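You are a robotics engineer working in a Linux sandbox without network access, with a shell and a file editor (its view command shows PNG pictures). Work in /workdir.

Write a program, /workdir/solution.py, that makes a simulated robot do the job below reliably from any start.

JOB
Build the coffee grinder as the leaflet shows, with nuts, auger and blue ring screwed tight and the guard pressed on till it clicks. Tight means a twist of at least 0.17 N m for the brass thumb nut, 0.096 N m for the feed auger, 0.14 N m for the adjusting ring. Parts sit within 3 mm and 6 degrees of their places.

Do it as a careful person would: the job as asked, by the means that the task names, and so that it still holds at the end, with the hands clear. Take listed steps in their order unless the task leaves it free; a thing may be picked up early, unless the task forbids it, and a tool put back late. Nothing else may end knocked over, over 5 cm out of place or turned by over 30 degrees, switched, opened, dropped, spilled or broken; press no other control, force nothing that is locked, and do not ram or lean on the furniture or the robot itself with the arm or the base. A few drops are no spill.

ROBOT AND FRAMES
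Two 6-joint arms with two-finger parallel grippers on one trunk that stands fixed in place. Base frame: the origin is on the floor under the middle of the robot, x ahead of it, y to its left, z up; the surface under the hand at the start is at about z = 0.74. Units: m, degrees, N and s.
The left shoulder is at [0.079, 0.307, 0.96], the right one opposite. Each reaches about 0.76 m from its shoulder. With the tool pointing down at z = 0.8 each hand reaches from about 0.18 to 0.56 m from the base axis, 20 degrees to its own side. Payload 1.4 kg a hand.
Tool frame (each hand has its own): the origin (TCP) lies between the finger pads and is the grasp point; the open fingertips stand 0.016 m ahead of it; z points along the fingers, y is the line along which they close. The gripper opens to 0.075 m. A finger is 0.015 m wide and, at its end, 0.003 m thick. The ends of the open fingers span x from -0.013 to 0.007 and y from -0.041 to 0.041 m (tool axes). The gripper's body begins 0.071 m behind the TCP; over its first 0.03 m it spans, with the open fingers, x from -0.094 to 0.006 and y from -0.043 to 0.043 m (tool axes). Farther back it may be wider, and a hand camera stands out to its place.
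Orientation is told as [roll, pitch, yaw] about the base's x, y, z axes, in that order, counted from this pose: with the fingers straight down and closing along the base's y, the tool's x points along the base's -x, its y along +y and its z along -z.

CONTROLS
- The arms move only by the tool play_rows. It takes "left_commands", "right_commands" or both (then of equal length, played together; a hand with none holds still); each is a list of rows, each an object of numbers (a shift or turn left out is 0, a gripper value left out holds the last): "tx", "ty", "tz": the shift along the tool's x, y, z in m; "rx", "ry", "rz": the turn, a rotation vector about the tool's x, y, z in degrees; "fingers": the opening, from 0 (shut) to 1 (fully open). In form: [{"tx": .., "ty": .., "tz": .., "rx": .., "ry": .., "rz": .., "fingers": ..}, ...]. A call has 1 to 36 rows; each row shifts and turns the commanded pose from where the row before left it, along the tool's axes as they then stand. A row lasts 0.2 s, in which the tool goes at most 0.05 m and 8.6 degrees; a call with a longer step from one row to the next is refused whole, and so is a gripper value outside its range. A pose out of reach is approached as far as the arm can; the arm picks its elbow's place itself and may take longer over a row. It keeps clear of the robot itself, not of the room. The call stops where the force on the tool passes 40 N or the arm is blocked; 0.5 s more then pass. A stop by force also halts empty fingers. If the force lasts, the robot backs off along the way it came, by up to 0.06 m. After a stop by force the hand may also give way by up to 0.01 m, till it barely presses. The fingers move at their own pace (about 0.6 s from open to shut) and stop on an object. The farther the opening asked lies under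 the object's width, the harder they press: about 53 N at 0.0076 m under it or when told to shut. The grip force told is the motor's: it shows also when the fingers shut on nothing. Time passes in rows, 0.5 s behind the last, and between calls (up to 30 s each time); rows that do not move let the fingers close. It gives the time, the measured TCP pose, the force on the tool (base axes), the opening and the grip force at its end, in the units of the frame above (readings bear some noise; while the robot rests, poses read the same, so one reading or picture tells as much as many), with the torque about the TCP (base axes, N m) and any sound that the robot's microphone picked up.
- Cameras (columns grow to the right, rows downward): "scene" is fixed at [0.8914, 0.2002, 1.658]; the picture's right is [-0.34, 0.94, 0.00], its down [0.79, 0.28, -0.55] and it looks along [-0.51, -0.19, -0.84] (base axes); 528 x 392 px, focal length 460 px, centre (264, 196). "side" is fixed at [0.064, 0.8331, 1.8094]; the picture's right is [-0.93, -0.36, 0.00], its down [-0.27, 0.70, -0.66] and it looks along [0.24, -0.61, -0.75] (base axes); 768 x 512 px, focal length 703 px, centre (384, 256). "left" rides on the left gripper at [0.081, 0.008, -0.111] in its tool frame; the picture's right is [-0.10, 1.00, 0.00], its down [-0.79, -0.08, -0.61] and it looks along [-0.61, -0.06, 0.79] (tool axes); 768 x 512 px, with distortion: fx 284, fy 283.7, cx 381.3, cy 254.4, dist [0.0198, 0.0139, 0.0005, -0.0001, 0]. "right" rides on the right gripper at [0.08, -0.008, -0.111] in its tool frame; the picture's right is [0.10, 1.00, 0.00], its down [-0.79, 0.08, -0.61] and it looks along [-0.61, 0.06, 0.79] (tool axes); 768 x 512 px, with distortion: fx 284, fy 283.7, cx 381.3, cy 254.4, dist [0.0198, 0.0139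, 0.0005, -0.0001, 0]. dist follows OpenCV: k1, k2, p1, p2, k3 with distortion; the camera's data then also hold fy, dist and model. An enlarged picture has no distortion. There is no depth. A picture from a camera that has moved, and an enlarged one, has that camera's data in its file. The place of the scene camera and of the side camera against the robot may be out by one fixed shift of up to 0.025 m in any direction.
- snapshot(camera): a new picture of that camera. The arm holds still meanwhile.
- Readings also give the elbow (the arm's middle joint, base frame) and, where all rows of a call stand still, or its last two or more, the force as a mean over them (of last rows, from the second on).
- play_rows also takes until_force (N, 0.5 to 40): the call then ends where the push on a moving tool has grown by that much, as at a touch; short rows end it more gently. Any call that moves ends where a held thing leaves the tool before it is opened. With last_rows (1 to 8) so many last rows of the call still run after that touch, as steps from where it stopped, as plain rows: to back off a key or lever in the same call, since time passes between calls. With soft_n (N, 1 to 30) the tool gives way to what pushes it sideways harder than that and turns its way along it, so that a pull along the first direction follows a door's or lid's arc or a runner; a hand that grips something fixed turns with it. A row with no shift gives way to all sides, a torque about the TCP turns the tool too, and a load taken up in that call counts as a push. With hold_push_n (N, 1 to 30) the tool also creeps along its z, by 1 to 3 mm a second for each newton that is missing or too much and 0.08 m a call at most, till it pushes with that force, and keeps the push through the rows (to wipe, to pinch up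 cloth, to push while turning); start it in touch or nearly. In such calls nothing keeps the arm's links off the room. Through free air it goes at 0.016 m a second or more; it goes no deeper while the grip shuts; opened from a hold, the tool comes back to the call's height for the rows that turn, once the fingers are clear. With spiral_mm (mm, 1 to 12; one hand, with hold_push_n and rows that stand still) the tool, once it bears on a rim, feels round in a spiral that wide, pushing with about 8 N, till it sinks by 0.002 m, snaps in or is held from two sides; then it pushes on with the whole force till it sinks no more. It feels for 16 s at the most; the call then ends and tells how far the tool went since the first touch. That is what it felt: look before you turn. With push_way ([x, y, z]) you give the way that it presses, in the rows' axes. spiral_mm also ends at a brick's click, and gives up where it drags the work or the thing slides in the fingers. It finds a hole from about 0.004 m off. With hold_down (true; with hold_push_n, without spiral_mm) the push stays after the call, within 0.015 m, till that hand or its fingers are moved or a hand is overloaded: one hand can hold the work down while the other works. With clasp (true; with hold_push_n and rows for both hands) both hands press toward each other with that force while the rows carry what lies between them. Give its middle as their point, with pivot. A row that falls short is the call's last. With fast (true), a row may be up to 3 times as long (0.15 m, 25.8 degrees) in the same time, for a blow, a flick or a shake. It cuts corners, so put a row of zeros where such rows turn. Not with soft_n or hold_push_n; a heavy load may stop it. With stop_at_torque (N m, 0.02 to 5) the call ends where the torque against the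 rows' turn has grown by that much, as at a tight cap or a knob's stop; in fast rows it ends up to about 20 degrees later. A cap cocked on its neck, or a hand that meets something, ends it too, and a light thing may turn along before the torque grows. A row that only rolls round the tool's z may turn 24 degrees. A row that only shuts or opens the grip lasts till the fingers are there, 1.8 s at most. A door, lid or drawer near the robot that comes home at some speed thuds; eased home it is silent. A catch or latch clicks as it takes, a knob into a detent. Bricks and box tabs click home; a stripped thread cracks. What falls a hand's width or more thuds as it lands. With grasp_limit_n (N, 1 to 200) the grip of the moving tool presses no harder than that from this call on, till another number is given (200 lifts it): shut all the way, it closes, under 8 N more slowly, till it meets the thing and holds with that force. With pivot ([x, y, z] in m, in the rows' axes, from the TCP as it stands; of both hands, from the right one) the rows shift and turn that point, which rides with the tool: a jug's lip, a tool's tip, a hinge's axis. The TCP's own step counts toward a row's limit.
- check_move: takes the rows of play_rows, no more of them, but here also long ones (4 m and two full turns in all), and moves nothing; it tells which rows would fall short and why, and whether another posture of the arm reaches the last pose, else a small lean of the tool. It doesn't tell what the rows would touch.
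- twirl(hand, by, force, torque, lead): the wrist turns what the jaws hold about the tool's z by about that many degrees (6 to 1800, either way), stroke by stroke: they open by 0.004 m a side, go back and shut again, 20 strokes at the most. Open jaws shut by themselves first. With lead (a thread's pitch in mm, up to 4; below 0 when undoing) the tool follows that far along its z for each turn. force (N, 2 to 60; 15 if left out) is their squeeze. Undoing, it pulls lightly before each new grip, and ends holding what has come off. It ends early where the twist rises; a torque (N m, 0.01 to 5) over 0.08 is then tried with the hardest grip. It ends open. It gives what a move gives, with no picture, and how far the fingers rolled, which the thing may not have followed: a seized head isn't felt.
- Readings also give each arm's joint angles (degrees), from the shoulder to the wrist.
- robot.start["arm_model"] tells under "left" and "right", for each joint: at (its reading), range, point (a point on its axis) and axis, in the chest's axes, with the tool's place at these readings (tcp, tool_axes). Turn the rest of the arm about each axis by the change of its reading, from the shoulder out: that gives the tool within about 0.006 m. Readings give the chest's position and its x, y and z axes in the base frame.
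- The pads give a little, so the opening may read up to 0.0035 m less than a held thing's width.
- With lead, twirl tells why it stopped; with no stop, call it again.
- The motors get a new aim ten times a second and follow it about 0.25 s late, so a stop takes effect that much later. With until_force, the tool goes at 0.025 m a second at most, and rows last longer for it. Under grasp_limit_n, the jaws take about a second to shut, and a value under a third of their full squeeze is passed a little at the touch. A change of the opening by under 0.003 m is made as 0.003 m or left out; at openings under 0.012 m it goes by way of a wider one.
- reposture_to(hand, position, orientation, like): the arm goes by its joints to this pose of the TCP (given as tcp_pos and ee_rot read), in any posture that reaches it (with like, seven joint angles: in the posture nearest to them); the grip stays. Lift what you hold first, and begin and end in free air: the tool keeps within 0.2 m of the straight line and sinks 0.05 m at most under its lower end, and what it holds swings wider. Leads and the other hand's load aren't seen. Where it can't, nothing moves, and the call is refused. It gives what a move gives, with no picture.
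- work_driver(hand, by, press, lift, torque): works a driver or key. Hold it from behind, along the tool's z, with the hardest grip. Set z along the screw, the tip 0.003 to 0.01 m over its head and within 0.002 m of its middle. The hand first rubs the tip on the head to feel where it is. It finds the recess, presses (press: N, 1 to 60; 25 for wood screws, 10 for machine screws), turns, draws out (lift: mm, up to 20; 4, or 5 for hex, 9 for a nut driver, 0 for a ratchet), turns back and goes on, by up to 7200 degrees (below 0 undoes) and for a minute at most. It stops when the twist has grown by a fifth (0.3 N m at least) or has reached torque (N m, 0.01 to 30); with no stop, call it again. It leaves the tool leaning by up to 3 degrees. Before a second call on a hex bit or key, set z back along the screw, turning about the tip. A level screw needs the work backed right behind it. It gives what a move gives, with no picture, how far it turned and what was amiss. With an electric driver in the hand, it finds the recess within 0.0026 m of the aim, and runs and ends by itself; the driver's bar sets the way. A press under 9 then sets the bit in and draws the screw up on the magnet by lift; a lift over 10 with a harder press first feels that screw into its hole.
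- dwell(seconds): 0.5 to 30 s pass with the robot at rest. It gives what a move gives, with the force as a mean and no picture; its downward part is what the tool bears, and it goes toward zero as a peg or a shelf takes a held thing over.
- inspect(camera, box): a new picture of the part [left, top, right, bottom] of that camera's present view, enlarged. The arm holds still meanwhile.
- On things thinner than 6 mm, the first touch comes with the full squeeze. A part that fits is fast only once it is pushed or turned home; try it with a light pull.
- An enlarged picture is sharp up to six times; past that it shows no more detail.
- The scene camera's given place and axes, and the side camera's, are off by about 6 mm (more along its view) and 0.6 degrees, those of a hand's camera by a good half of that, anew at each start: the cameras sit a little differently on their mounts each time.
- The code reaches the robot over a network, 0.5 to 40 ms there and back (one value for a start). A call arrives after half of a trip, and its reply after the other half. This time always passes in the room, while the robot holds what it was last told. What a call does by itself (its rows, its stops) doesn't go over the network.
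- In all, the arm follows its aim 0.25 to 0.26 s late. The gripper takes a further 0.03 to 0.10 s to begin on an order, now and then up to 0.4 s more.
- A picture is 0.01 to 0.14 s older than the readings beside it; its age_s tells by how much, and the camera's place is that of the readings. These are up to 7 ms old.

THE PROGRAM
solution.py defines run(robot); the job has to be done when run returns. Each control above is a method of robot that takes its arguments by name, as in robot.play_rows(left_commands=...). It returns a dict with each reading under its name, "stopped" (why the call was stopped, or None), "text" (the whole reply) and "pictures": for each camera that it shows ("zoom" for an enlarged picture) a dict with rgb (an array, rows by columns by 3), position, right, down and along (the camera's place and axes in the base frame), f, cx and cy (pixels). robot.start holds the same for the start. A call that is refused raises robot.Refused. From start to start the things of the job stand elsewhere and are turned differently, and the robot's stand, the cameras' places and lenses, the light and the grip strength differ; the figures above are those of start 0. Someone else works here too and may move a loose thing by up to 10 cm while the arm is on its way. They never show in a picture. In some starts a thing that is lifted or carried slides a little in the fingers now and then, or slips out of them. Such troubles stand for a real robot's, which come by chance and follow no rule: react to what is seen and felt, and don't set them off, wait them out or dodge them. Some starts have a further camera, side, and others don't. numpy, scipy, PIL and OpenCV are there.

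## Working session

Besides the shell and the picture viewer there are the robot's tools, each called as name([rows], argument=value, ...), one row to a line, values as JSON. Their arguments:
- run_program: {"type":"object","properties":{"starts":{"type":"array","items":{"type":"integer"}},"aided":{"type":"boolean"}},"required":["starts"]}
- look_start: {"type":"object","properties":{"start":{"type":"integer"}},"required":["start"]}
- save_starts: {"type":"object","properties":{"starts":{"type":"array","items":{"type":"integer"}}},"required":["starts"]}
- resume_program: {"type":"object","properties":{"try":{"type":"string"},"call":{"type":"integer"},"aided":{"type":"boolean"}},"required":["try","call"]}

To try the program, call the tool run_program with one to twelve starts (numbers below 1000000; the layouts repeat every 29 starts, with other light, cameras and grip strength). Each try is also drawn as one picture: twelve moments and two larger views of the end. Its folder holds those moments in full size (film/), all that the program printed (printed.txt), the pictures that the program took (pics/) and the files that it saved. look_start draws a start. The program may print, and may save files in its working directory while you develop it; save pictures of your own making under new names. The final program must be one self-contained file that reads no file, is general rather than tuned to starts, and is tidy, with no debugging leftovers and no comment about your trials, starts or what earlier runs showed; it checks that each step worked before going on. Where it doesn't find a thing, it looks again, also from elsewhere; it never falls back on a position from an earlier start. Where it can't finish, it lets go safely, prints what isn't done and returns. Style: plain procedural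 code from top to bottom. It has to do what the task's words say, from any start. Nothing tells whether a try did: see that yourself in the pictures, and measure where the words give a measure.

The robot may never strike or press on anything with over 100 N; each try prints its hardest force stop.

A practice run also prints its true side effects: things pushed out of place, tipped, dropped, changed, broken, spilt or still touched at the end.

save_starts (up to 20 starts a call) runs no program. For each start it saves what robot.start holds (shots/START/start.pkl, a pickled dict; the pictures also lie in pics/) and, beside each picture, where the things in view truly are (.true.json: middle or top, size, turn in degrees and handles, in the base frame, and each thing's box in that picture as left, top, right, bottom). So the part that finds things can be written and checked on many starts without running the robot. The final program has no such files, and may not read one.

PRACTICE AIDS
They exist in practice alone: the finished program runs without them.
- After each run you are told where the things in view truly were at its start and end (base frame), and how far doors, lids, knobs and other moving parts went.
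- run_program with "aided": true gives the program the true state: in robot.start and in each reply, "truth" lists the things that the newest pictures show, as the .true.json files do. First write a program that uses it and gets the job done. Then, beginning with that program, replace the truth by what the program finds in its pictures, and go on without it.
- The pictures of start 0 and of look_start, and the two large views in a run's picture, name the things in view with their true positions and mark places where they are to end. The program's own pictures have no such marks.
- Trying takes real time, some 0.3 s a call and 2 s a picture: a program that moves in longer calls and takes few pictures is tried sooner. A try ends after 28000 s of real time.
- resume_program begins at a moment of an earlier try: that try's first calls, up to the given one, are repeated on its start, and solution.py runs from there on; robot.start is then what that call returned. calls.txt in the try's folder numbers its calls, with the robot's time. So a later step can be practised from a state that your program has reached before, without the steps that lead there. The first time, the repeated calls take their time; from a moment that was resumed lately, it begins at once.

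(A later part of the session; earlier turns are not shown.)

```bash
cd /workdir; cat src/30_cam.py src/32_solid.py src/34_fit.py src/36_parts.py
```

```text
# ---------------------------------------------------------------- pictures

def make_view(arm, picture):
    track_joints(arm, told_camera(picture) @ inverse(arm.told_mount), arm.joints, 0.015 * DEG)
    hand = hand_pose(arm)
    return Record(arm=arm, rgb=picture["rgb"], f=picture["f"], fy=picture.get("fy", picture["f"]),
                  cx=picture["cx"], cy=picture["cy"], dist=np.array(picture.get("dist", np.zeros(5)), float),
                  joints=arm.joints - arm.play, hand=hand, pose=hand @ arm.mount, opening=arm.opening)


def camera_rays(view, pixels):
    lens = np.array([[view.f, 0, view.cx], [0, view.fy, view.cy], [0, 0, 1]])
    flat = cv2.undistortPoints(np.array(pixels, float).reshape(-1, 1, 2), lens, view.dist)[:, 0]
    return np.hstack([flat, np.ones((len(flat), 1))])


def pixels_of(view, points):
    x, y, depth = view.pose[:3, :3].T @ (np.reshape(points, (-1, 3)) - view.pose[:3, 3]).T
    depth = np.maximum(depth, 1e-3)
    x, y = x / depth, y / depth
    if view.dist.any():
        k1, k2, p1, p2 = view.dist[:4]
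        r = np.minimum(x * x + y * y, 4.0)
        gain = 1 + r * (k1 + r * k2)
        x, y = x * gain + 2 * p1 * x * y + p2 * (r + 2 * x * x), y * gain + p1 * (r + 2 * y * y) + 2 * p2 * x * y
    return np.stack([view.cx + view.f * x, view.cy + view.fy * y], -1).reshape(*np.shape(points)[:-1], 2)


def look(arm):
    return make_view(arm, job.robot.snapshot(camera=arm.name)["pictures"][arm.name])


def look_at(arm, points, border=12):
    """An enlarged picture that holds the given points."""
    pixels = pixels_of(altered(arm.lens, pose=hand_pose(arm) @ arm.mount), points)
    low, high = pixels.min(0) - border, pixels.max(0) + border
    half = np.array([1.5, 1.0]) * np.clip(np.max((high - low) / [3.0, 2.0]), 43, 255)
    middle = np.clip((low + high) / 2, half, [768, 512] - half)
    box = np.rint(np.concatenate([middle - half, middle + half])).astype(int).tolist()
    return make_view(arm, job.robot.inspect(camera=arm.name, box=box)["pictures"]["zoom"])


def hand_shadow(view, part):
    """The pixels of a picture, or of a part of it, that the view's own gripper covers."""
    finger = np.array([(6, 0, 16), (6, 2, 16), (-6, 0, 16), (-6, 2, 16), (6.5, 7, -12), (-32, 0, -12), (7, 0, -12),
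                       (7, 29, -60), (-85, 3, -55), (-85, 29, -55), (7, 3, -60)]) * MM + [0, view.opening / 2, 0]
    body = np.array([(x, y, z) for x in (-94, 9) for y in (-52, 0, 52) for z in (-52, -85)]) * MM
    mask = np.zeros(part.rgb.shape[:2], np.uint8)
    for points in (finger[:7], finger[4:], finger[:7] * [1, -1, 1], finger[4:] * [1, -1, 1], body):
        cv2.fillConvexPoly(mask, cv2.convexHull(np.int32(pixels_of(part, carried(view.hand, points)))), 1)
    return mask



# ---------------------------------------------------------------- solids and their edges (sizes in mm)

def tube(radius, bore, low, high, top=None, at=(0, 0, 0), spin=0, lying=False, edges="tbis"):
    """edges names those worth looking for: top, bottom, inner top, under side of the bore, sides."""
    axes = turn(UP * spin * DEG) @ turn([0, 90 * DEG * lying, 0])
    return Record(pose=frame(axes, turn(UP * spin * DEG) @ at * MM), shape="round", radius=radius * MM,
                  top=(top or radius) * MM, bore=bore * MM, low=low * MM, high=high * MM, edges=edges)


def block(x, y, z, spin=0, edges="tbs"):
    box = np.array([x, y, z], float) * MM
    half = (box[:, 1] - box[:, 0]) / 2
    return Record(pose=frame(turn(UP * spin * DEG)) @ frame(None, box.mean(1)), shape="box", half=half,
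                  low=-half[2], high=half[2], edges=edges)


def wire(a, b):
    a, b = np.array(a) * MM, np.array(b) * MM
    return Record(pose=frame(turn(swing(UP, b - a)), a), shape="round", radius=1e-6, top=1e-6, bore=0, low=0,
                  high=norm(b - a), edges="s")


def coil(radius, thickness, low, high, pitch):
    return Record(pose=np.eye(4), shape="coil", radius=radius * MM, half=thickness / 2 * MM, low=low * MM,
                  high=high * MM, pitch=pitch * MM)


def coil_line(solid, spacing):
    z = np.arange(solid.low, solid.high, solid.pitch * spacing / (2 * np.pi * solid.radius))
    cos, sin = np.cos(2 * np.pi * z / solid.pitch), np.sin(2 * np.pi * z / solid.pitch)
    return (np.column_stack([solid.radius * cos, solid.radius * sin, z]),
            unit(np.column_stack([-sin, cos, 0 * z + solid.pitch / (2 * np.pi * solid.radius)])))


def gripper(pose, opening):
    return Record(pose=pose, shape="gripper", opening=float(opening))


def gripper_gap(x, y, z, opening):
    back, side = TIP - z, np.abs(y) - opening / 2
    thick = 2 * MM + 0.17 * back + 0.28 * np.maximum(back - 28 * MM, 0)
    finger = np.max([-back, back - 75 * MM, -side, side - thick, x - 6.5 * MM, -0.73 * (x + 6 * MM + 0.93 * back)], 0)
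    body = np.max([z + 55 * MM, x - 7 * MM, -94 * MM - x, np.abs(y) - 48 * MM], 0)
    camera = np.sqrt((x - 87 * MM) ** 2 + y * y + (z + 120 * MM) ** 2) - 32 * MM
    return np.minimum(np.minimum(finger, body), camera)


def gripper_corners(opening):
    side = opening / MM / 2
    half = [(6.5, side + 2, 15.5), (-6, side + 2, 15.5), (-32, side + 7, -12), (-71, side + 27, -55),
            (7, side + 27, -55), (-94, 48, -55), (-94, 48, -100), (100, 22, -95), (118, 15, -115), (72, 22, -90)]
    return np.concatenate([half, np.array(half) * [1, -1, 1]]) * MM


def placed(solids, pose):
    return [altered(solid, pose=pose @ solid.pose) for solid in solids]


def clearance(solids, points):
    """About how far the points lie outside the solids."""
    rows = np.ones((4, np.size(points) // 3), np.float32)
    rows[:3] = np.reshape(points, (-1, 3)).T
    gap = np.full(rows.shape[1], np.inf, np.float32)
    for solid in solids:
        x, y, z = np.float32(inverse(solid.pose)[:3]) @ rows
        if solid.shape == "gripper":
            gap = np.minimum(gap, gripper_gap(x, y, z, solid.opening))
            continue
        if solid.shape == "coil":
            wound = z - wrap(z - np.arctan2(y, x) * (solid.pitch / 2 / np.pi), solid.pitch)
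            gap = np.minimum(gap, np.hypot(np.hypot(x, y) - solid.radius, z - wound.clip(solid.low, solid.high)) - solid.half)
            continue
        if solid.shape == "round":
            out, radius = np.sqrt(x * x + y * y), solid.radius
            if solid.top != radius:
                radius = radius + (solid.top - radius) * np.clip((z - solid.low) / (solid.high - solid.low), 0, 1)
            beside = np.maximum(out - radius, solid.bore - out) if solid.bore else out - radius
        else:
            beside = np.maximum(np.abs(x) - float(solid.half[0]), np.abs(y) - float(solid.half[1]))
        gap = np.minimum(gap, np.maximum(beside, np.maximum(float(solid.low) - z, z - float(solid.high))))
    return gap.reshape(np.shape(points)[:-1])


def stretch(a, b, spacing):
    a, b = np.array(a, float), np.array(b, float)
    count = max(1, round(norm(b - a) / spacing))
    return np.stack([a + (np.arange(count)[:, None] + 0.5) / count * (b - a), np.tile(unit(b - a), (count, 1))], 1)


def circle(radius, height, spacing):
    angles = np.linspace(0, 2 * np.pi, max(8, round(2 * np.pi * radius / spacing)), endpoint=False)
    cos, sin, zero = np.cos(angles), np.sin(angles), 0 * angles
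    return np.array([[radius * cos, radius * sin, zero + height], [-sin, cos, zero]]).transpose(2, 0, 1)


def solid_edges(solid, eye, spacing):
    found = []
    if solid.shape == "coil":
        points, ways = coil_line(solid, spacing)
        aside = unit(cross(ways, eye - points)) * solid.half
        found = [np.stack([points + side * aside, ways], 1) for side in (-1, 1)]
    elif solid.shape == "round":
        for key, radius, height in (("t", solid.top, solid.high), ("b", solid.radius, solid.low),
                                    ("i", solid.bore, solid.high), ("u", solid.bore, solid.low)):
            if key in solid.edges and radius:
                found.append(circle(radius, height, spacing))
        seen = solid.radius + (solid.top - solid.radius) * (eye[2] - solid.low) / (solid.high - solid.low)
        if "s" in solid.edges and abs(seen) < np.hypot(eye[0], eye[1]):
            for side in (-1, 1):
                way = level(heading(eye) + side * np.arccos(seen / np.hypot(eye[0], eye[1])))
                found.append(stretch(way * solid.radius + UP * solid.low, way * solid.top + UP * solid.high, spacing))
    else:
        corners = np.array([[1, 1, 1], [-1, 1, 1], [-1, -1, 1], [1, -1, 1]]) * solid.half
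        for a, b in zip(corners, np.roll(corners, 1, 0)):
            under = [1, 1, -1]
            for key, ends in (("t", (a, b)), ("b", (a * under, b * under)), ("s", (a, a * under))):
                if key in solid.edges:
                    found.append(stretch(*ends, spacing))
    return np.concatenate(found + [np.zeros((0, 2, 3))])


def skin(solid):
    """Points all over a solid's walls and top."""
    rings, step = [], 3.5 * MM
    if solid.shape == "coil":
        points = coil_line(solid, step)[0]
        return points + unit(points * [1, 1, 0]) * solid.half
    for share in np.linspace(0, 1, 2 + int((solid.high - solid.low) / (9 * MM))):
        z = solid.low + share * (solid.high - solid.low)
        if solid.shape == "round":
            radii = [solid.radius + share * (solid.top - solid.radius), solid.bore]
            if share == 1:
                radii += list(np.arange(solid.bore + step, solid.top - step / 2, step))
            rings += [circle(radius, z, step) for radius in radii if radius]
        else:
            corners = np.array([[1, 1, 0], [-1, 1, 0], [-1, -1, 0], [1, -1, 0]]) * solid.half + UP * z
            rings += [stretch(a, b, step) for a, b in zip(corners, np.roll(corners, 1, 0))]
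            if share == 1:
                rings += [stretch((-solid.half[0], y, z), (solid.half[0], y, z), step)
                          for y in np.arange(step - solid.half[1], solid.half[1] - step / 2, step)]
    return np.concatenate(rings)[:, 0]


def outline(solids, eye, spacing, cover=()):
    """Points and directions of the edges that can be seen from eye."""
    found = []
    for solid in solids:
        edges = solid_edges(solid, (eye - solid.pose[:3, 3]) @ solid.pose[:3, :3], spacing) @ solid.pose[:3, :3].T
        edges[:, 0] += solid.pose[:3, 3]
        found.append(edges)
    edges = np.concatenate(found)
    reach = 0.2 if cover else min(0.1, norm(np.ptp(edges[:, 0], axis=0)))
    steps = np.cumsum(0.6 + 12 * np.linspace(0, 1, 44) ** 2) * MM
    sight = eye - edges[:, :1]
    rays = edges[:, :1] + unit(sight) * np.minimum(steps[steps < reach], np.sqrt(dot(sight, sight)) - 0.05)[..., None]
    edges = edges[clearance([*solids, *cover], rays).min(1) > -0.2 * MM]
    return edges[:, 0], edges[:, 1]


# ---------------------------------------------------------------- fitting solids to pictures

def slopes_of(rgb):
    """The products xx, xy and yy of the colours' slopes."""
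    tone = cv2.GaussianBlur(cv2.log(np.maximum(rgb, 0) + np.float32(25)), (0, 0), 0.8)
    gx, gy = cv2.Sobel(tone, -1, 1, 0, scale=0.125), cv2.Sobel(tone, -1, 0, 1, scale=0.125)
    return cv2.merge([cv2.transform(product, np.ones((1, 3))) for product in (gx * gx, gx * gy, gy * gy)])


def patch(view, centre, radius, grain):
    """The part of a picture round centre, at grain metres a pixel, with the slopes of its colours."""
    local = (centre - view.pose[:3, 3]) @ view.pose[:3, :3]
    if local[2] < 0.45 * norm(local):
        return None
    scale, middle = norm(local) / view.f / grain, pixels_of(view, centre)
    half = view.f * radius * norm(local) / local[2] ** 2 + 10 / scale
    low, high = np.int32(np.maximum(middle - half, 0)), np.int32(np.minimum(middle + half, view.rgb.shape[1::-1]))
    if np.any((high - low) * scale < 16):
        return None
    rgb = cv2.resize(view.rgb[low[1]:high[1], low[0]:high[0]], None, fx=scale, fy=scale,
                     interpolation=cv2.INTER_AREA if scale < 1 else cv2.INTER_CUBIC)
    part = Record(pose=view.pose, dist=view.dist, f=view.f * scale, fy=view.fy * scale, rgb=rgb, slopes=slopes_of(rgb),
                  cx=(view.cx - low[0] + 0.5) * scale - 0.5, cy=(view.cy - low[1] + 0.5) * scale - 0.5)
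    free = 1 - hand_shadow(view, part) if view.opening is not None else np.ones(rgb.shape[:2], np.uint8)
    part.free = cv2.erode(free, np.ones((5, 5), np.uint8), borderValue=0)
    return part


def sample(image, pixels):
    return cv2.remap(image, pixels.astype(np.float32), None, cv2.INTER_LINEAR)


def edge_strength(slopes, nx, ny):
    xx, xy, yy = cv2.split(slopes)
    across = np.abs(xx * (nx * nx) + xy * (2 * nx * ny) + yy * (ny * ny))
    return np.maximum(np.sqrt(across) - 0.6 * np.sqrt(np.abs(xx + yy - across)), 0)


def projected_edges(part, points, ways):
    pixels = pixels_of(part, points)
    normals = unit(pixels_of(part, points + ways * 0.1 * MM) - pixels)[:, ::-1] * [1, -1]
    return pixels, normals


def nearest_edges(part, pixels, normals, window):
    """For each pixel: how far along its normal the likeliest edge lies, and how clear that is."""
    steps = np.arange(-np.ceil(2 * window) - 1, np.ceil(2 * window) + 2)
    line = pixels[:, None] + steps[:, None] * normals[:, None]
    strength = edge_strength(sample(part.slopes, line), *np.float32(normals.T[:, :, None]))
    before, here, after = strength[:, :-2], strength[:, 1:-1], strength[:, 2:]
    offset = steps[1:-1] + 0.5 * (after - before) / np.maximum(2 * here - before - after, 1e-6)
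    clear = (here > before) * (here >= after) * here ** 2 / (here ** 2 + 0.02 ** 2)
    best = np.arange(len(line)), np.argmax(clear * here ** 0.25 * np.exp(-0.5 * (offset / window) ** 2), 1)
    return np.where(clear[best] > 0, offset[best], 0), clear[best]


def fit_level(solids, pose, parts, grain, spread, cover=(), slack=0.35 * MM, windows=(3, 2.2, 1.6, 1.2, 1)):
    """Moves the solids onto the edges in the patches. Each patch may be off by a small shift of its own."""
    start, size = pose, 6 + 2 * len(parts)
    cover = placed(cover, inverse(pose))
    lines = [outline(solids, carried(inverse(pose), part.pose[:3, 3]), 4 * grain, cover) for part in parts]
    shifts = np.array([part.shift for part in parts])
    prior = np.concatenate([spread, np.full(size - 6, slack)]) ** -2.0
    for window in windows:
        state = np.concatenate([-pose_error(start, pose), shifts.ravel()])
        normal, pull, scores = np.diag(prior), -prior * state, []
        for k, (part, (points, ways)) in enumerate(zip(parts, lines)):
            levers = points @ pose[:3, :3].T
            points = levers + pose[:3, 3] + part.pose[:3, :2] @ shifts[k]
            pixels, normals = projected_edges(part, points, ways @ pose[:3, :3].T)
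            seen = sample(part.free, pixels[None])[0] > 0 if len(pixels) else []
            if not np.any(seen):
                continue
            offset, clear = nearest_edges(part, pixels[seen], normals[seen], window)
            local = (points[seen] - part.pose[:3, 3]) @ part.pose[:3, :3]
            slope = np.column_stack([normals[seen], -(normals[seen] * local[:, :2]).sum(1) / local[:, 2]])
            slope *= part.f / local[:, 2:]
            way = slope @ part.pose[:3, :3].T
            rows = np.zeros((len(way), size))
            rows[:, :3], rows[:, 3:6], rows[:, 6 + 2 * k:8 + 2 * k] = way, cross(levers[seen], way), slope[:, :2]
            weight = clear / (1 + (offset / window) ** 2) ** 2 / (2 * window) ** 2
            normal += rows.T * weight @ rows
            pull += rows.T @ (weight * offset)
            scores.append(clear * np.exp(-0.5 * offset ** 2))
        step = np.linalg.solve(normal, pull)
        pose, shifts = shifted(turned(pose, step[3:6], pose[:3, 3]), step[:3]), shifts + step[6:].reshape(-1, 2)
    counts = np.array([len(score) for score in scores] + [0])
    means = np.array([score.sum() / (len(score) + 3) for score in scores] + [0])
    weights = counts ** 0.3 + 1e-9
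    return Record(pose=pose, score=np.average(np.sqrt(means), weights=weights) ** 2, count=counts.sum(), shifts=shifts)


def fit(solids, pose, views, radius, grains, spread, cover=(), slack=0.35 * MM, shifts=()):
    shifts = dict(shifts)
    found = Record(pose=pose, score=0.0, count=0, shifts=shifts)
    for grain in grains:
        parts = {k: patch(view, found.pose[:3, 3], radius, grain * MM) for k, view in enumerate(views)}
        parts = {k: part for k, part in parts.items() if part}
        for k, part in parts.items():
            part.shift = shifts.get(k, np.zeros(2))
        if parts:
            found = fit_level(solids, found.pose, list(parts.values()), grain * MM, spread, cover, slack)
            shifts = found.shifts = dict(zip(parts, found.shifts))
    return found

# ---------------------------------------------------------------- the grinder (sizes in mm, z up from each part's foot)

POSTS = (90, 210, 330)
STUDS = (0, 180)


def kind(name, colour, solids, seats=(), grips=(), entry=0, folds=0, tilts=(), squeeze=20):
    """seats: (radius, angle, height) on the base; grips: (x, y, z, width); entry: how far it slides to its seat;
    folds: in how many turns it fits, 0 for any; tilts: how it may lie; colour: see colour_of."""
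    hull = np.concatenate([carried(solid.pose, skin(solid)) for solid in solids])
    height = hull[:, 2].max()
    return Record(name=name, solids=solids, hull=hull, height=height, radius=np.hypot(*hull[:, :2].T).max(),
                  middle=UP * height / 2, entry=entry * MM, folds=folds, grips=np.array(grips) * MM, tilts=tilts,
                  colour=np.array(colour), outlines={}, tight=0, push=0,
                  spins=np.arange(5 if solids[-1].shape == "coil" else 1) * 72 * DEG, squeeze=squeeze,
                  seats=[frame(None, (level(angle * DEG) * radius + UP * z) * MM) for radius, angle, z in seats])


TRAY = kind("board", (0, 0.35, -0.45), [block((-145, 145), (-135, 135), (0, 8), edges="t")], folds=2)

PEG = kind("peg", (0, 0.35, -0.45), [tube(2.5, 0, 0, 6)])
REST = kind("rest", (0, 0.35, -0.45), [block((-4, 4), (-12, 12), (0, 7)), tube(3.5, 0, 7, 11)])
BOARD_FITTINGS = ([(PEG, -110, y) for y in (-105, -60, -15)], [(REST, -100, 15), (REST, -10, -95), (REST, -20, -15)])

BASE = kind("grinder base", (0, 0, 0), [
    block((-95, 95), (-70, 70), (0, 12)), tube(36, 33, 12, 28, edges="tis"), tube(33, 0, 12, 16, edges=""),
    tube(9, 0, 16, 17, edges="t"), tube(4, 0, 17, 76.8, edges="s"), tube(4, 0, 76.8, 78, top=2.9, edges="t"),
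    tube(15, 0, 13.5, 72, at=(0, 52, 27), lying=True, edges="bs"),
    tube(11, 0, -28.5, 13.5, at=(0, 52, 27), lying=True, edges="bs"),
    *[solid for spin in STUDS for solid in (
        tube(8, 0, 12, 28, at=(68, 0, 0), spin=spin, edges="tbs"), block((35, 61), (-2, 2), (12, 26), spin, "t"),
        tube(3, 0, 28, 42.3, at=(68, 0, 0), spin=spin, edges="s"),
        tube(3, 0, 42.3, 43.3, top=2, at=(68, 0, 0), spin=spin, edges="t"))]], grips=[(0, 0, 55, 8)], folds=1, squeeze=60)

GEAR = kind("drive gear", (0.2, 0.06, 0.06), [tube(30, 0, 0, 10), tube(10, 4.6, 10, 19, edges="tis")],
            [(0, 0, 17)], [(0, 0, 16, 20)], 61, tilts=[13])

CHAMBER = kind("grinding chamber", (-1.47, 0.14, 0.03), [
    tube(36, 10, 0, 3.8), tube(29.8, 27.3, 3.8, 25.5, edges="tis"), tube(27.3, 16.5, 3.8, 10.5, edges="i"),
    block((-11, 11), (-54, -28), (9, 21)),
    *[solid for spin in STUDS for solid in (
        block((35, 59), (-8, 8), (0, 3.8), spin, "tb"), tube(11, 3.75, 0, 3.8, at=(68, 0, 0), spin=spin))],
    *[solid for spin in POSTS for solid in (
        block((28, 45), (-7, 7), (21, 25.4), spin), tube(2.5, 0, 25.4, 47.6, at=(38, 0, 0), spin=spin, edges="s"),
        tube(2.5, 0, 47.6, 48.7, top=1.5, at=(38, 0, 0), spin=spin, edges="t"))]],
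    [(0, 0, 28)], [(0, 0, 22, 59.6), (0, -44, 17, 22), *[(*level(spin * DEG)[:2] * 38, 37, 5) for spin in POSTS]], 15.3, 1, squeeze=35)

NUT = kind("brass thumb nut", (-0.55, 0.34, -0.7), [tube(12.2, 3.3, 4, 15), tube(7.3, 3.3, 0, 4, edges="bsu")],
           [(68, spin, 31.8) for spin in STUDS], [(0, 0, 10, 24.4)], 11.5, tilts=[20, 48, 90, 180])

WASHER = kind("felt washer", (0.02, 0.15, -0.15), [tube(15, 4.8, 0, 5)], [(0, 0, 36)], [(0, 0, 3, 30)], 42)

PADDLE = kind("paddle wheel", (-0.32, -0.53, -0.39), [tube(25, 0, 0, 2.6), tube(9, 4.7, 2.6, 8, edges="i")],
              [(0, 0, 41)], [(0, 0, 2, 50)], 37)

CONE = kind("cone burr", (-0.4, 0.1, -0.03), [tube(16.3, 0, 0, 5.6, edges="bs"), tube(16.9, 4.5, 5.6, 17.6, top=10, edges="tbis")],
            [(0, 0, 49)], [(0, 0, 5, 34)], 29, tilts=[20])

AUGER = kind("feed auger", (0.05, 0.08, 0.01), [
    tube(7.7, 4.2, 0, 10, edges="bsu"), tube(7.7, 0, 10, 19.8, edges="s"), tube(7.7, 0, 19.8, 22.1, top=5.6, edges="tbs"),
    coil(7.9, 2.9, 2, 18.5, 5)], [(0, 0, 66.7)], [(0, 0, 13, 18.5)], 11.3, tilts=[90])

SPRING = kind("short spring", (-0.37, 0.16, -0.05), [tube(5, 3.3, 0, 14)], [(38, spin, 53.6) for spin in POSTS], [(0, 0, 12, 10)], 23.1, tilts=[90])

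CARRIER = kind("burr carrier", (-0.9, 0.15, 0.01), [
    tube(26, 22, 0, 18), tube(25, 22, 18, 22.4, edges="ti"), tube(22, 18.7, 0, 3, edges="iu"),
    *[solid for spin in POSTS for solid in (
        block((25, 33), (-5, 5), (13.5, 18), spin, "tb"),
        tube(7.5, 3.05, 13.5, 18, at=(38, 0, 0), spin=spin, edges="tbisu"))]],
    [(0, 0, 54.3)], [(0, 0, 17, 52)], 8.9, 3)

BURR = kind("ring burr", (-0.47, 0.24, -0.14), [tube(21.4, 18.5, 0, 24)], [(0, 0, 57.2)], [(0, 0, 18, 42.8)], 19.6)

RING = kind("adjusting ring", (-0.94, -0.31, 0.62), [tube(29.4, 25, 0, 16), tube(25, 18, 9.3, 11, edges="i")],
            [(0, 0, 73.3)], [(0, 0, 12.5, 58.8)], 8.6)

GASKET = kind("hopper gasket", (-0.97, 1.0, -0.25), [tube(24.5, 17.8, 0, 10)], [(0, 0, 83.8)], [(0, 0, 8.5, 49)], 5.5, squeeze=6)

GUARD = kind("finger guard", (-1.45, 0.18, 0), [tube(29, 19.5, 0, 7.5), tube(8, 0, 4, 19.5, edges="ts"),
                              tube(8, 0, 19.5, 23.5, top=4.5, edges="t")], [(0, 0, 90.3)], [(0, 0, 16, 16)], 6)

# Threads: the twist that counts as tight (N m), the pitch, and the grip (N) while running down.
for part, tight, pitch, stroke_grip in ((NUT, 0.17, 1, 8), (AUGER, 0.096, 1.25, 10), (RING, 0.14, 2, 6)):
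    part.tight, part.pitch, part.stroke_grip = tight, pitch * MM, stroke_grip

# Where the fingertips press a part home: the radius and the height on it, and the most force (N).
for part, radius, height, force in ((GEAR, 8, 19, 8), (CHAMBER, 28.5, 25.5, 10), (WASHER, 8, 5, 6), (PADDLE, 8, 8, 6),
                                    (CONE, 8, 17.6, 8), (CARRIER, 23.5, 22.4, 8), (BURR, 20, 24, 8), (GASKET, 21, 10, 16),
                                    (GUARD, 24, 7.5, 31)):
    part.crown, part.crown_height, part.push = radius * MM, height * MM, force

LARGE = [CHAMBER, GUARD, CARRIER, RING, GASKET, PADDLE, GEAR, BURR]
SMALL = [NUT, CONE, WASHER, AUGER, SPRING]
LEAFLET = [GEAR, CHAMBER, NUT, WASHER, PADDLE, CONE, AUGER, SPRING, CARRIER, BURR, RING, GASKET, GUARD]
```

```bash
cd /workdir; cat src/40_calib.py src/42_find.py
```

```text
# ---------------------------------------------------------------- finding the arms' true geometry

def finger_outline(opening):
    ends = np.array([[(6, 2.93, 14), (6, 6.81, -8)], [(6, 8.71, -15), (6, 17.08, -35)],
                     [(-8, 0, 13.5), (-32, 1, -12)], [(4, 0.2, 16), (-4, 0.2, 16)],
                     [(5.2, 0.2, 15.6), (5.2, 1.6, 15.6)]]) + [0, opening / MM / 2, -0.5]
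    return [wire(*pair * [1, side, 1]) for pair in ends for side in (-1, 1)]


def seat_camera(arm, views):
    """The fingers alone stay sharp in the mean of the pictures; they tell where the camera sits."""
    mean = np.mean([view.rgb for view in views], 0, dtype=np.float32)
    view = altered(arm.lens, rgb=mean, pose=arm.told_mount, opening=None)
    spread = (6 * MM,) * 3 + (0.02 * DEG,) * 3
    found = fit(finger_outline(0.075), np.eye(4), [view], 0.09, (3, 1.5, 0.8, 0.5, 0.4), spread)
    arm.seat = shifted(arm.told_mount, -found.pose[:3, 3] - arm.told_mount[:3, :2] @ found.shifts[0])
    arm.mount = arm.seat
    for view in views:
        view.pose = view.hand @ arm.mount


def features(view):
    grey = cv2.createCLAHE(1.5, (4, 3)).apply(cv2.cvtColor(view.rgb, cv2.COLOR_RGB2GRAY))
    finder = cv2.SIFT_create(1300, contrastThreshold=0.025, enable_precise_upscale=True)
    keys, traits = finder.detectAndCompute(grey, 1 - cv2.dilate(hand_shadow(view, view), np.ones((25, 25), np.uint8)))
    return unit(camera_rays(view, [key.pt for key in keys])), np.sqrt(traits / traits.sum(1, keepdims=True))


def matched_rays(views):
    """For pairs of pictures, the rays (in camera axes) of the details that both show."""
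    found = [features(view) for view in views]
    pairs = []
    for i, (rays_i, traits_i) in enumerate(found):
        for j, (rays_j, traits_j) in enumerate(found[:i]):
            alike = traits_i @ traits_j.T
            best, rows = alike.argmax(1), np.arange(len(alike))
            first = alike[rows, best]
            mutual = alike.argmax(0)[best] == rows
            alike[rows, best] = 0
            good = mutual & (1 - first < 0.6 * (1 - alike.max(1)))
            if good.sum() >= 8:
                pairs.append((i, j, rays_i[good], rays_j[best[good]]))
    return pairs


def calibrate(views, pairs, marks=()):
    """Finds the joints' zero errors, the cameras' tilts and the arms' stands that make the pictures agree.
    A mark is a point of known height and the rays on which it was seen."""
    stand = [0.5 * MM, 0.5 * MM, 6 * MM, 0.7 * DEG, 0.9 * DEG, 0] if marks else [0] * 6
    own, first = [2 * DEG, DEG, DEG, 4 * DEG, 4 * DEG, 4 * DEG, 0.3 * DEG, 0.3 * DEG, 0.3 * DEG, *stand], 30 + 6 * len(views)
    spread = np.array(own * 2 + [0.04 * DEG] * 6 * len(views) + [20 * MM, 20 * MM, 0.4 * MM] * len(marks)) + 1e-7
    state = np.zeros(len(spread))
    state[:6], state[15:21] = [arm.offset for arm in job.arms]
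    bent = [view.joints + sag(view.arm, view.joints) for view in views]
    for slack in (30, 30, 20, 12, 8, 5, 3, 2, 1.5, 1, 0.7, 0.7, 0.5, 0.5, 0.5)[5 if marks else 0:]:
        slopes, columns = [], []
        for arm, values in zip(job.arms, state[:30].reshape(2, 15)):
            arm.offset, arm.mount = values[:6], frame(turn(values[6:9])) @ arm.seat
            arm.stand = shifted(turned(np.eye(4), values[12:], arm.square[0]), values[9:12])
        for k, view in enumerate(views):
            arm, own = view.arm, np.arange(6) + 30 + 6 * k
            view.hand, points, axes = chain(arm, bent[k] + arm.offset + state[own])
            view.pose = view.hand @ arm.mount
            eye = view.pose[:3, 3]
            slopes.append(np.hstack([jacobian(eye, points, axes), jacobian(eye, view.hand[:3, 3], view.hand[:3, :3].T),
                                     np.eye(6, 3), jacobian(eye, arm.square[0], np.eye(3)), jacobian(eye, points, axes)]))
            columns.append(np.concatenate([np.arange(15) + 15 * (arm is job.arms[1]), own]))
        terms, agree = [], 0
        for i, j, rays_i, rays_j in pairs:
            a, b = rays_i @ views[i].pose[:3, :3].T, rays_j @ views[j].pose[:3, :3].T
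            gap = views[j].pose[:3, 3] - views[i].pose[:3, 3]
            across, side_a, side_b = cross(a, b), cross(b, gap), cross(gap, a)
            scale = views[i].f / slack / np.sqrt(dot(side_a, side_a) + dot(side_b, side_b))
            error = across @ gap * scale
            ahead = (dot(side_a, across) < 0) & (dot(side_b, across) > 0)
            slope = np.hstack([np.hstack([-across, cross(a, side_a)]) @ slopes[i],
                               np.hstack([across, cross(b, side_b)]) @ slopes[j]]) * scale[:, None]
            terms.append((np.concatenate([columns[i], columns[j]]), slope, error,
                          ahead / (1 + error ** 2) ** 2 * min(1.0, 60 / len(error))))
            agree += np.sum(ahead & (np.abs(error) < 2))
        for k, (point, sightings) in enumerate(marks):
            own = np.arange(3) + first + 3 * k
            for i, ray in sightings:
                ray = views[i].pose[:3, :3] @ ray
                across = turn(swing(UP, -ray))[:, :2].T / (0.4 * MM * slack)
                lever = point + state[own] - views[i].pose[:3, 3]
                slope = np.hstack([across, np.hstack([-across, cross(across, lever)]) @ slopes[i]])
                error = across @ lever
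                terms.append((np.concatenate([own, columns[i]]), slope, error, 1 / (1 + error ** 2 / 9)))
        normal, pull = np.diag(spread ** -2.0), -state / spread ** 2
        for used, slope, error, weight in terms:
            np.add.at(normal, (used[:, None], used), slope.T * weight @ slope)
            np.add.at(pull, used, -slope.T @ (weight * error))
        state = state + np.linalg.solve(normal, pull)
    return agree


# ---------------------------------------------------------------- finding things

def thing(kind, pose):
    return Record(kind=kind, pose=pose, seat=None, refused=[], score=0.0, pressed=False)


def parts_of(kind):
    return [item for item in job.things if item.kind is kind]


def built():
    return [item for item in job.things if item.seat is not None]


def loose():
    return [item for item in job.things if item.seat is None]


def move_base(pose):
    for item in built():
        item.pose = pose @ item.seat


def centre_of(item):
    return carried(item.pose, item.kind.middle)


def extent(kind):
    return np.hypot(kind.radius, kind.height / 2)


def ground_height(points):
    """The height of table and boards under points, with the boards' edges smoothed."""
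    flat = np.asarray(points) * [1, 1, 0] + UP * (TABLE + BOARD) / 2
    inside = [np.min(TRAY.solids[0].half[:2] - np.abs(carried(inverse(board.pose), flat)[..., :2]), -1)
              for board in job.boards]
    return TABLE + (BOARD - TABLE) * np.clip(0.5 + np.max(inside + [flat[..., 0] * 0 - 1], 0) / (12 * MM), 0, 1)


def open_pixels(view):
    if not hasattr(view, "open"):
        view.open = 1 - cv2.dilate(hand_shadow(view, view), np.ones((7, 7), np.uint8))
    return view.open


def steepest(views, points, count, values):
    """For each point, what values(view) holds at it in the views that look down on it best."""
    costs, found = [], []
    for view in views:
        pixels, way = pixels_of(view, points), points - view.pose[:3, 3]
        seen = (sample(open_pixels(view), pixels) > 0) & (way @ view.pose[:3, 2] > 0)
        costs.append(np.where(seen, dot(way, way) / np.abs(way[..., 2]), np.inf).astype(np.float32))
        found.append(sample(values(view), pixels) * seen[..., None])
    return np.take_along_axis(np.array(found), np.argsort(costs, 0)[:count, ..., None], 0)


def views_on(views, point, radius, count):
    """The views that show the surroundings of a point best."""
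    ring = point + np.array([level(angle) for angle in np.arange(8) * np.pi / 4] + [UP * 0]) * radius
    costs = []
    for view in views:
        way = point - view.pose[:3, 3]
        seen = np.mean(sample(open_pixels(view), pixels_of(view, ring)[None]) > 0) * (way @ view.pose[:3, 2] > 0)
        costs.append(dot(way, way) / abs(way[2]) / max(seen, 1e-3) ** 2)
    return [views[k] for k in np.argsort(costs)[:count] if costs[k] < 2]


def grid(low, high, step, height):
    x, y = np.meshgrid(np.arange(low[0], high[0], step), np.arange(low[1], high[1], step), indexing="ij")
    return np.dstack([x, y, x * 0 + height])


def tint(rgb):
    """Brightness, and red and blue against green, as logarithms."""
    return cv2.transform(cv2.log(rgb + np.float32(12)), np.array([[0, 1, 0], [1, -1, 0], [0, -1, 1.0]]))


def map_ground(views):
    """Learns each camera's colour of the table, and finds the table's outline, the two boards and what stands beside them."""
    cells = grid((0.14, -0.62), (0.84, 0.72), 4 * MM, BOARD)
    for arm in job.arms:
        colours = tint(steepest([view for view in views if view.arm is arm], cells, 1, lambda view: view.rgb)[0])
        colours = colours[(colours[..., 0] > 4.3) & (np.abs(cells[..., 1] - arm.side * 0.2) < 0.3)]
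        arm.table = np.median(colours[colours[:, 1] < np.percentile(colours[:, 1], 10) + 0.12], 0)
    colours = steepest(views, cells, 1, lambda view: tint(view.rgb) - view.arm.table)[0]
    green = np.float32((np.abs(colours[..., 1]) < 0.1) & (np.abs(colours[..., 2]) < 0.15) & (colours[..., 0] > -1))
    wood = np.float32((colours[..., 1] > 0.12) & (colours[..., 2] < -0.12))
    shape, scores = grid((-0.2, -0.2), (0.2, 0.2), 4 * MM, 0) + [2 * MM, 2 * MM, 0], []
    yaws = np.arange(-30, 31, 2) * DEG
    for yaw in yaws:
        out = np.max(np.abs(shape @ turn(UP * yaw))[..., :2] - TRAY.solids[0].half[:2], -1)
        inner, outer = np.float32((out < 0) & (out > -0.04)), np.float32((out > 0) & (out < 0.025))
        scores.append(cv2.filter2D(wood, -1, inner / inner.sum()) + cv2.filter2D(green, -1, outer / outer.sum()))
    scores, job.boards = np.array(scores), []
    for _ in range(2):
        k, i, j = np.unravel_index(scores.argmax(), scores.shape)
        scores[:, :, np.abs(cells[0, :, 1] - cells[i, j, 1]) < 0.3] = 0
        pose = frame(turn(UP * yaws[k]), [*cells[i, j, :2], TABLE])
        found = fit(TRAY.solids, pose, views_on(views, pose[:3, 3], 0.12, 6), 0.22, (3, 1.5), LYING_FLAT)
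        job.boards.append(thing(TRAY, found.pose))
    job.boards.sort(key=lambda board: board.pose[1, 3])
    bare = cv2.morphologyEx(np.uint8(green + (ground_height(cells) > TABLE) > 0), cv2.MORPH_OPEN, np.ones((4, 4)))
    border = max(cv2.findContours(bare, cv2.RETR_EXTERNAL, cv2.CHAIN_APPROX_SIMPLE)[0], key=cv2.contourArea)
    job.cells, job.table = cells, cv2.fillConvexPoly(0 * bare, cv2.convexHull(border), 1)
    foreign = cv2.morphologyEx(np.uint8((job.table > bare) & ~between_boards(cells)), cv2.MORPH_OPEN, np.ones((11, 11)))
    job.foreign = (foreign > 0) & (beside_boards(cells) > 0.02)
    depth = cv2.distanceTransform(foreign, cv2.DIST_L2, 5) * 4 * MM
    job.clutter = (cells + UP * np.minimum(depth - 5 * MM, 22 * MM)[..., None])[job.foreign]


def looks(view):
    """For each pixel: its tint against the table's, and how much more than plain ground or a straight edge it shows."""
    xx, xy, yy = cv2.split(cv2.GaussianBlur(slopes_of(view.rgb), (0, 0), 4))
    corners = np.sqrt(np.maximum((xx + yy) / 2 - cv2.magnitude((xx - yy) / 2, xy), 0))
    return np.dstack([tint(view.rgb) - view.arm.table, corners])


def chart(views, low, high):
    """What the pictures agree on, over the ground between two corners."""
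    cells = grid(low, high, 3 * MM, 0)
    cells[..., 2] = ground_height(cells)
    values = np.median(steepest(views, cells + UP * 7 * MM, 3, looks), 0)
    return Record(cells=cells, colour=values[..., :3], busy=np.minimum(values[..., 3], 0.04), views=views)


def colour_gap(kind, colour):
    return (((colour - kind.colour) / [0.4, 0.13, 0.17]) ** 2).sum(-1)


def likely_spots(kind, ground, allowed, count):
    blur = np.clip(0.6 * kind.radius, 4 * MM, 25 * MM) / (3 * MM)
    alike = np.float32(np.exp(-0.5 * colour_gap(kind, ground.colour)) * allowed)
    likely = cv2.GaussianBlur(alike, (0, 0), blur) * cv2.GaussianBlur(np.float32(ground.busy * allowed), (0, 0), blur) ** 2
    peaks = (likely == cv2.dilate(likely, np.ones((7, 7)))) & (likely > 0.01 * likely.max())
    return ground.cells[peaks][np.argsort(-likely[peaks])[:count]]


def resting_turns(kind):
    steps = {0: 1, 1: 40, 3: 12}[kind.folds]
    turns = [turn(UP * k * 2 * np.pi / steps / max(kind.folds, 1)) for k in range(steps)]
    for tilt in kind.tilts:
        steps = int(16 * np.sin(tilt * DEG) ** 0.7) or 1
        turns += [turn(level(k * 2 * np.pi / steps) * tilt * DEG) for k in range(steps)]
    return turns


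def rough_outline(kind, eye, spacing):
    """The outline as from about that direction, kept for further use."""
    rise = round(angle_between(eye, UP) / (8 * DEG))
    side = round(heading(eye) / (30 * DEG)) % 12 if kind.folds else 0
    if (rise, side, spacing) not in kind.outlines:
        eye_at = kind.middle + turn(UP * side * 30 * DEG) @ turn([0, rise * 8 * DEG, 0]) @ UP * 0.28
        kind.outlines[rise, side, spacing] = np.array(outline(kind.solids, eye_at, spacing))
    return kind.outlines[rise, side, spacing] @ turn(UP * (0 if kind.folds else -heading(eye)))


def edge_patches(views, centre, radius, grain):
    """Patches that tell, for eight directions, how surely such an edge runs near each pixel."""
    parts = [part for part in (patch(view, centre, radius, grain) for view in views) if part]
    for part in parts:
        maps = []
        for angle in np.arange(8) * np.pi / 8:
            strength = edge_strength(part.slopes, np.float32(np.cos(angle)), np.float32(np.sin(angle)))
            clear = cv2.dilate(strength ** 2 / (strength ** 2 + 0.03 ** 2), np.ones((2, 2)))
            clear = cv2.GaussianBlur(clear, (0, 0), 0.8) - 0.5 * cv2.GaussianBlur(clear, (0, 0), 5)
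            maps.append(np.where(part.free > 0, clear, np.float32(0.05)))
        part.maps, part.grain = np.array(maps), grain
    return parts


def agreement(part, points, ways, moves):
    """How well edges lie on those of a patch, for each of some shifts in pixels."""
    pixels, normals = projected_edges(part, points, ways)
    bins = np.int32(np.rint(np.arctan2(normals[:, 1], normals[:, 0]) / (np.pi / 8))) % 8
    strides = [1, part.free.shape[1]]
    spots = np.int32(np.rint(pixels)) @ strides + bins * part.free.size
    return part.maps.take(spots[:, None] + moves @ strides, mode="clip").mean(0)


def scan(kind, parts, centre, radius):
    """Slides the kind's outline over the ground round centre. Gives (score, pose) for each way that it may lie."""
    if not parts:
        return []
    places = grid(centre - radius, centre + radius + 1e-6, 1.5 * parts[0].grain, 0).reshape(-1, 3)
    places[:, 2] = ground_height(places)
    places = np.concatenate([places + UP * rise * MM for rise in ((0, 7) if kind in (WASHER, PADDLE, CONE) else (0,))])
    moves = [np.int32(np.rint(pixels_of(part, places + kind.middle) - pixels_of(part, centre + kind.middle)))
             for part in parts]
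    found = []
    for rotation in resting_turns(kind):
        origin = -(kind.hull @ rotation[2]).min() * UP - (rotation @ kind.middle) * [1, 1, 0]
        pose, total = frame(rotation, centre + origin), 0
        for part, move in zip(parts, moves):
            eye = carried(inverse(pose), part.pose[:3, 3]) - kind.middle
            points, ways = rough_outline(kind, eye, max(2 * MM, round(kind.radius / 6, 3)))
            total = total + agreement(part, carried(pose, points), ways @ rotation.T, move)
        found.append((total.max() / len(parts), frame(rotation, places[total.argmax()] + origin)))
    return sorted(found, key=lambda pair: -pair[0])


def slid(solids, pose, view, centre, radius, reach, cover=()):
    """The pose shifted across the line of sight to where a picture bears it out best."""
    grain = reach / 12
    for part in edge_patches([view], centre, radius + reach, grain):
        points, ways = outline(solids, carried(inverse(pose), view.pose[:3, 3]), 4 * grain, placed(cover, inverse(pose)))
        points, ways = carried(pose, points), ways @ pose[:3, :3].T
        seen = sample(part.free, pixels_of(part, points)[None])[0] > 0 if len(points) else []
        if np.any(seen):
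            moves = np.mgrid[-12:13, -12:13].reshape(2, -1).T
            move = moves[np.argmax(agreement(part, points[seen], ways[seen], moves) - 2e-4 * dot(moves, moves))]
            depth = (centre - view.pose[:3, 3]) @ view.pose[:3, 2]
            return shifted(pose, view.pose[:3, :2] @ move * depth / part.f)
    return pose


def colour_of(kind, pose, views):
    """A part's brightness, redness and blueness against those of the table."""
    inside = (kind.hull[::3] + kind.hull[::3][::-1] * 0.1) / 1.1
    inside = carried(pose, inside[clearance(kind.solids, inside) < 0])
    colours = []
    for view in views:
        pixels = pixels_of(view, inside)[None]
        colours.append((tint(sample(view.rgb, pixels)) - view.arm.table)[sample(open_pixels(view), pixels) > 0])
    return np.median(np.concatenate(colours + [np.zeros((1, 3))]), 0)


def rating(kind, found, views):
    """How well a fit's edges and colour bear the kind out."""
    return found.score - min(0.025 * colour_gap(kind, colour_of(kind, found.pose, views)), 0.3)


def best_fit(kind, poses, views, grains, spread, cover=(), slack=0.35 * MM):
    """Fits from each of the poses, a coil also turned, and refines the best at the finest grain."""
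    radius = extent(kind) + kind.height / 2
    starts = [pose @ frame(turn(UP * spin)) for pose in poses for spin in kind.spins]
    if len(starts) == 1:
        return fit(kind.solids, starts[0], views, radius, grains, spread, cover, slack)
    best = max((fit(kind.solids, pose, views, radius, grains[:-1], spread, cover, slack) for pose in starts),
               key=lambda guess: guess.score)
    return fit(kind.solids, best.pose, views, radius, grains[-2:], spread, cover, slack, best.shifts)


def refit(kind, pose, views, grains):
    return best_fit(kind, [pose], views, grains, LYING_ANYHOW if kind.tilts else LYING_FLAT)


def guesses(kind, views, spots, count):
    """Fits of the kind near the spots, the best first."""
    reach, scans = min(0.7 * kind.radius, 20 * MM) + 6 * MM, []
    grain = np.clip(kind.radius / 25, 1.2 * MM, 2.4 * MM)
    for spot in spots:
        near = views_on(views, spot, kind.radius, 4)
        for score, pose in scan(kind, edge_patches(near, spot, reach + extent(kind), grain), spot, reach)[:1]:
            scans.append((rating(kind, Record(score=score, pose=pose), near), pose, near))
    found = []
    for _, pose, near in sorted(scans, key=lambda entry: -entry[0])[:count]:
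        found.append(refit(kind, pose, near, (grain / MM, grain / MM / 1.5)))
        found[-1].rating = rating(kind, found[-1], near)
    return sorted(found, key=lambda guess: -guess.rating)


def covered(item, points, margin):
    """Whether the ground at the points lies under a thing or close to it."""
    if item.kind.folds:
        solids = placed(item.kind.solids, item.pose)
        gaps = [clearance(solids, points + UP * rise * MM) for rise in (2, 15, 23)]
        return (np.min(gaps, 0) < margin) | (flat_length(points - item.pose[:3, 3]) < 25 * MM)
    return flat_length(points - centre_of(item)) < item.kind.radius + margin


def beside_boards(points):
    return np.min([np.max(np.abs(carried(inverse(board.pose), points)[..., :2]) - TRAY.solids[0].half[:2], -1)
                   for board in job.boards], 0)


def between_boards(points):
    right, left = [board.pose[:3, 3] for board in job.boards]
    return (dot(points - right, left - right) > 0) & (dot(points - left, left - right) < 0)


def find_base(views, spots, reach):
    """Finds the base, with what is built on it, round some spots."""
    whole = kind(BASE.name, BASE.colour, [solid for item in built() for solid in placed(item.kind.solids, item.seat)], folds=1)
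    scans = []
    for spot in spots:
        scans += scan(whole, edge_patches(views_on(views, spot, 0.06, 4), spot, 0.125 + reach, 3 * MM), spot, reach)[:3]
    found = [fit(whole.solids, frame(pose[:3, :3], [*pose[:2, 3], TABLE]), views_on(views, pose[:3, 3], 0.06, 4), 0.16, (3, 2), LYING_FLAT)
             for _, pose in sorted(scans, key=lambda pair: -pair[0])[:5]]
    if not found:
        raise Failed("the base isn't found")
    move_base(max(found, key=lambda guess: guess.score).pose)
    job.base_lost = False


def find_parts(views, kinds):
    """Looks for the parts that are missing: on and round the boards, and round the places where any were lost."""
    ground = chart(views, (0.16, -0.6), (0.8, 0.68))
    off = np.abs(ground.cells - np.mean([board.pose[:3, 3] for board in job.boards], 0))
    allowed = (beside_boards(ground.cells) < 0.05) | ((off[..., 0] < 0.19) & (off[..., 1] < 0.2))
    for item in job.things:
        allowed &= ~covered(item, ground.cells, 4 * MM)
    for kind in kinds:
        lost = [centre_of(item) for item in job.lost if item.kind is kind]
        area = np.any([flat_length(ground.cells - centre) < 0.14 for centre in lost] + [allowed], 0)
        area &= (job.table > job.foreign)[cell_of(ground.cells)]
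        wanted = len(kind.seats) - len(parts_of(kind))
        spots = likely_spots(kind, ground, area, int(np.clip(0.15 / kind.radius, 3, 16)) + 4 * len(lost)) if wanted else []
        found = guesses(kind, views, spots, wanted + 2 + len(lost))
        for guess in found:
            guess.rating -= 0.12 * sum(flat_length(carried(guess.pose, kind.middle) - centre) < 12 * MM for centre in lost)
        for guess in sorted(found, key=lambda guess: -guess.rating):
            item = thing(kind, guess.pose)
            if wanted and not any(covered(other, centre_of(item) * [1, 1, 0] + UP * BOARD, 2 * MM) for other in job.things):
                job.things.append(item)
                item.rating = guess.rating
                allowed &= ~covered(item, ground.cells, 4 * MM)
                wanted -= 1


def landmarks(item, views):
    """The middle of a thing that lies flat, put at its true height, and the rays on which the pictures show it."""
    kind, radius = item.kind, extent(item.kind) + item.kind.height / 2
    near = [view for view in views_on(views, centre_of(item), kind.radius / 2, 9) if norm(view.pose[:3, 3] - centre_of(item)) < 0.42]
    found = fit(kind.solids, item.pose, near, radius, (1.2, 0.8), LYING_FLAT, slack=0.8 * MM)
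    point, sightings = carried(found.pose, kind.middle), []
    for k, shift in found.shifts.items():
        view = near[k]
        part = patch(view, found.pose[:3, 3], radius, 0.7 * MM)
        part.shift = shift
        own = fit_level(kind.solids, found.pose, [part], 0.7 * MM, [1e-6] * 6, slack=2 * MM, windows=(1.5, 1, 1))
        if own.score > 0.4 and own.count > 30:
            ray = (point - view.pose[:3, 3]) @ view.pose[:3, :3] + [*own.shifts[0], 0]
            sightings.append(([other is view for other in views].index(True), unit(ray)))
    foot = TABLE if kind is BASE else ground_height(point) + (7 * MM if kind in (WASHER, PADDLE) else 0)
    return [(np.array([*point[:2], foot + kind.height / 2]), sightings)] if len(sightings) > 2 else []


def recalibrate(views, pairs):
    """Takes the things found so far as landmarks, and finds them again with the better geometry."""
    marks = [mark for item in job.things if slant(item.pose) < 4 * DEG
             and (item is job.base or beside_boards(centre_of(item)) < 0) for mark in landmarks(item, views)]
    items = job.boards + job.things
    nearest = [views_on(views, centre_of(item), item.kind.radius / 2, 5) for item in items]
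    before = [[inverse(view.pose) @ item.pose for view in near] for item, near in zip(items, nearest)]
    calibrate(views, pairs, marks)
    for item, near, poses in zip(items, nearest, before):
        place = np.mean([(view.pose @ pose)[:3, 3] for view, pose in zip(near, poses)], 0)
        if slant(item.pose) < 4 * DEG:
            place[2] = TABLE if item.kind in (BASE, TRAY) else ground_height(place) + 7 * MM * (item.kind in (WASHER, PADDLE))
            item.pose = frame(turn(UP * heading(item.pose[:, 0])), place)
        item.pose = refit(item.kind, frame(item.pose[:3, :3], place), near, (2.5, 1.5, 1)).pose
```

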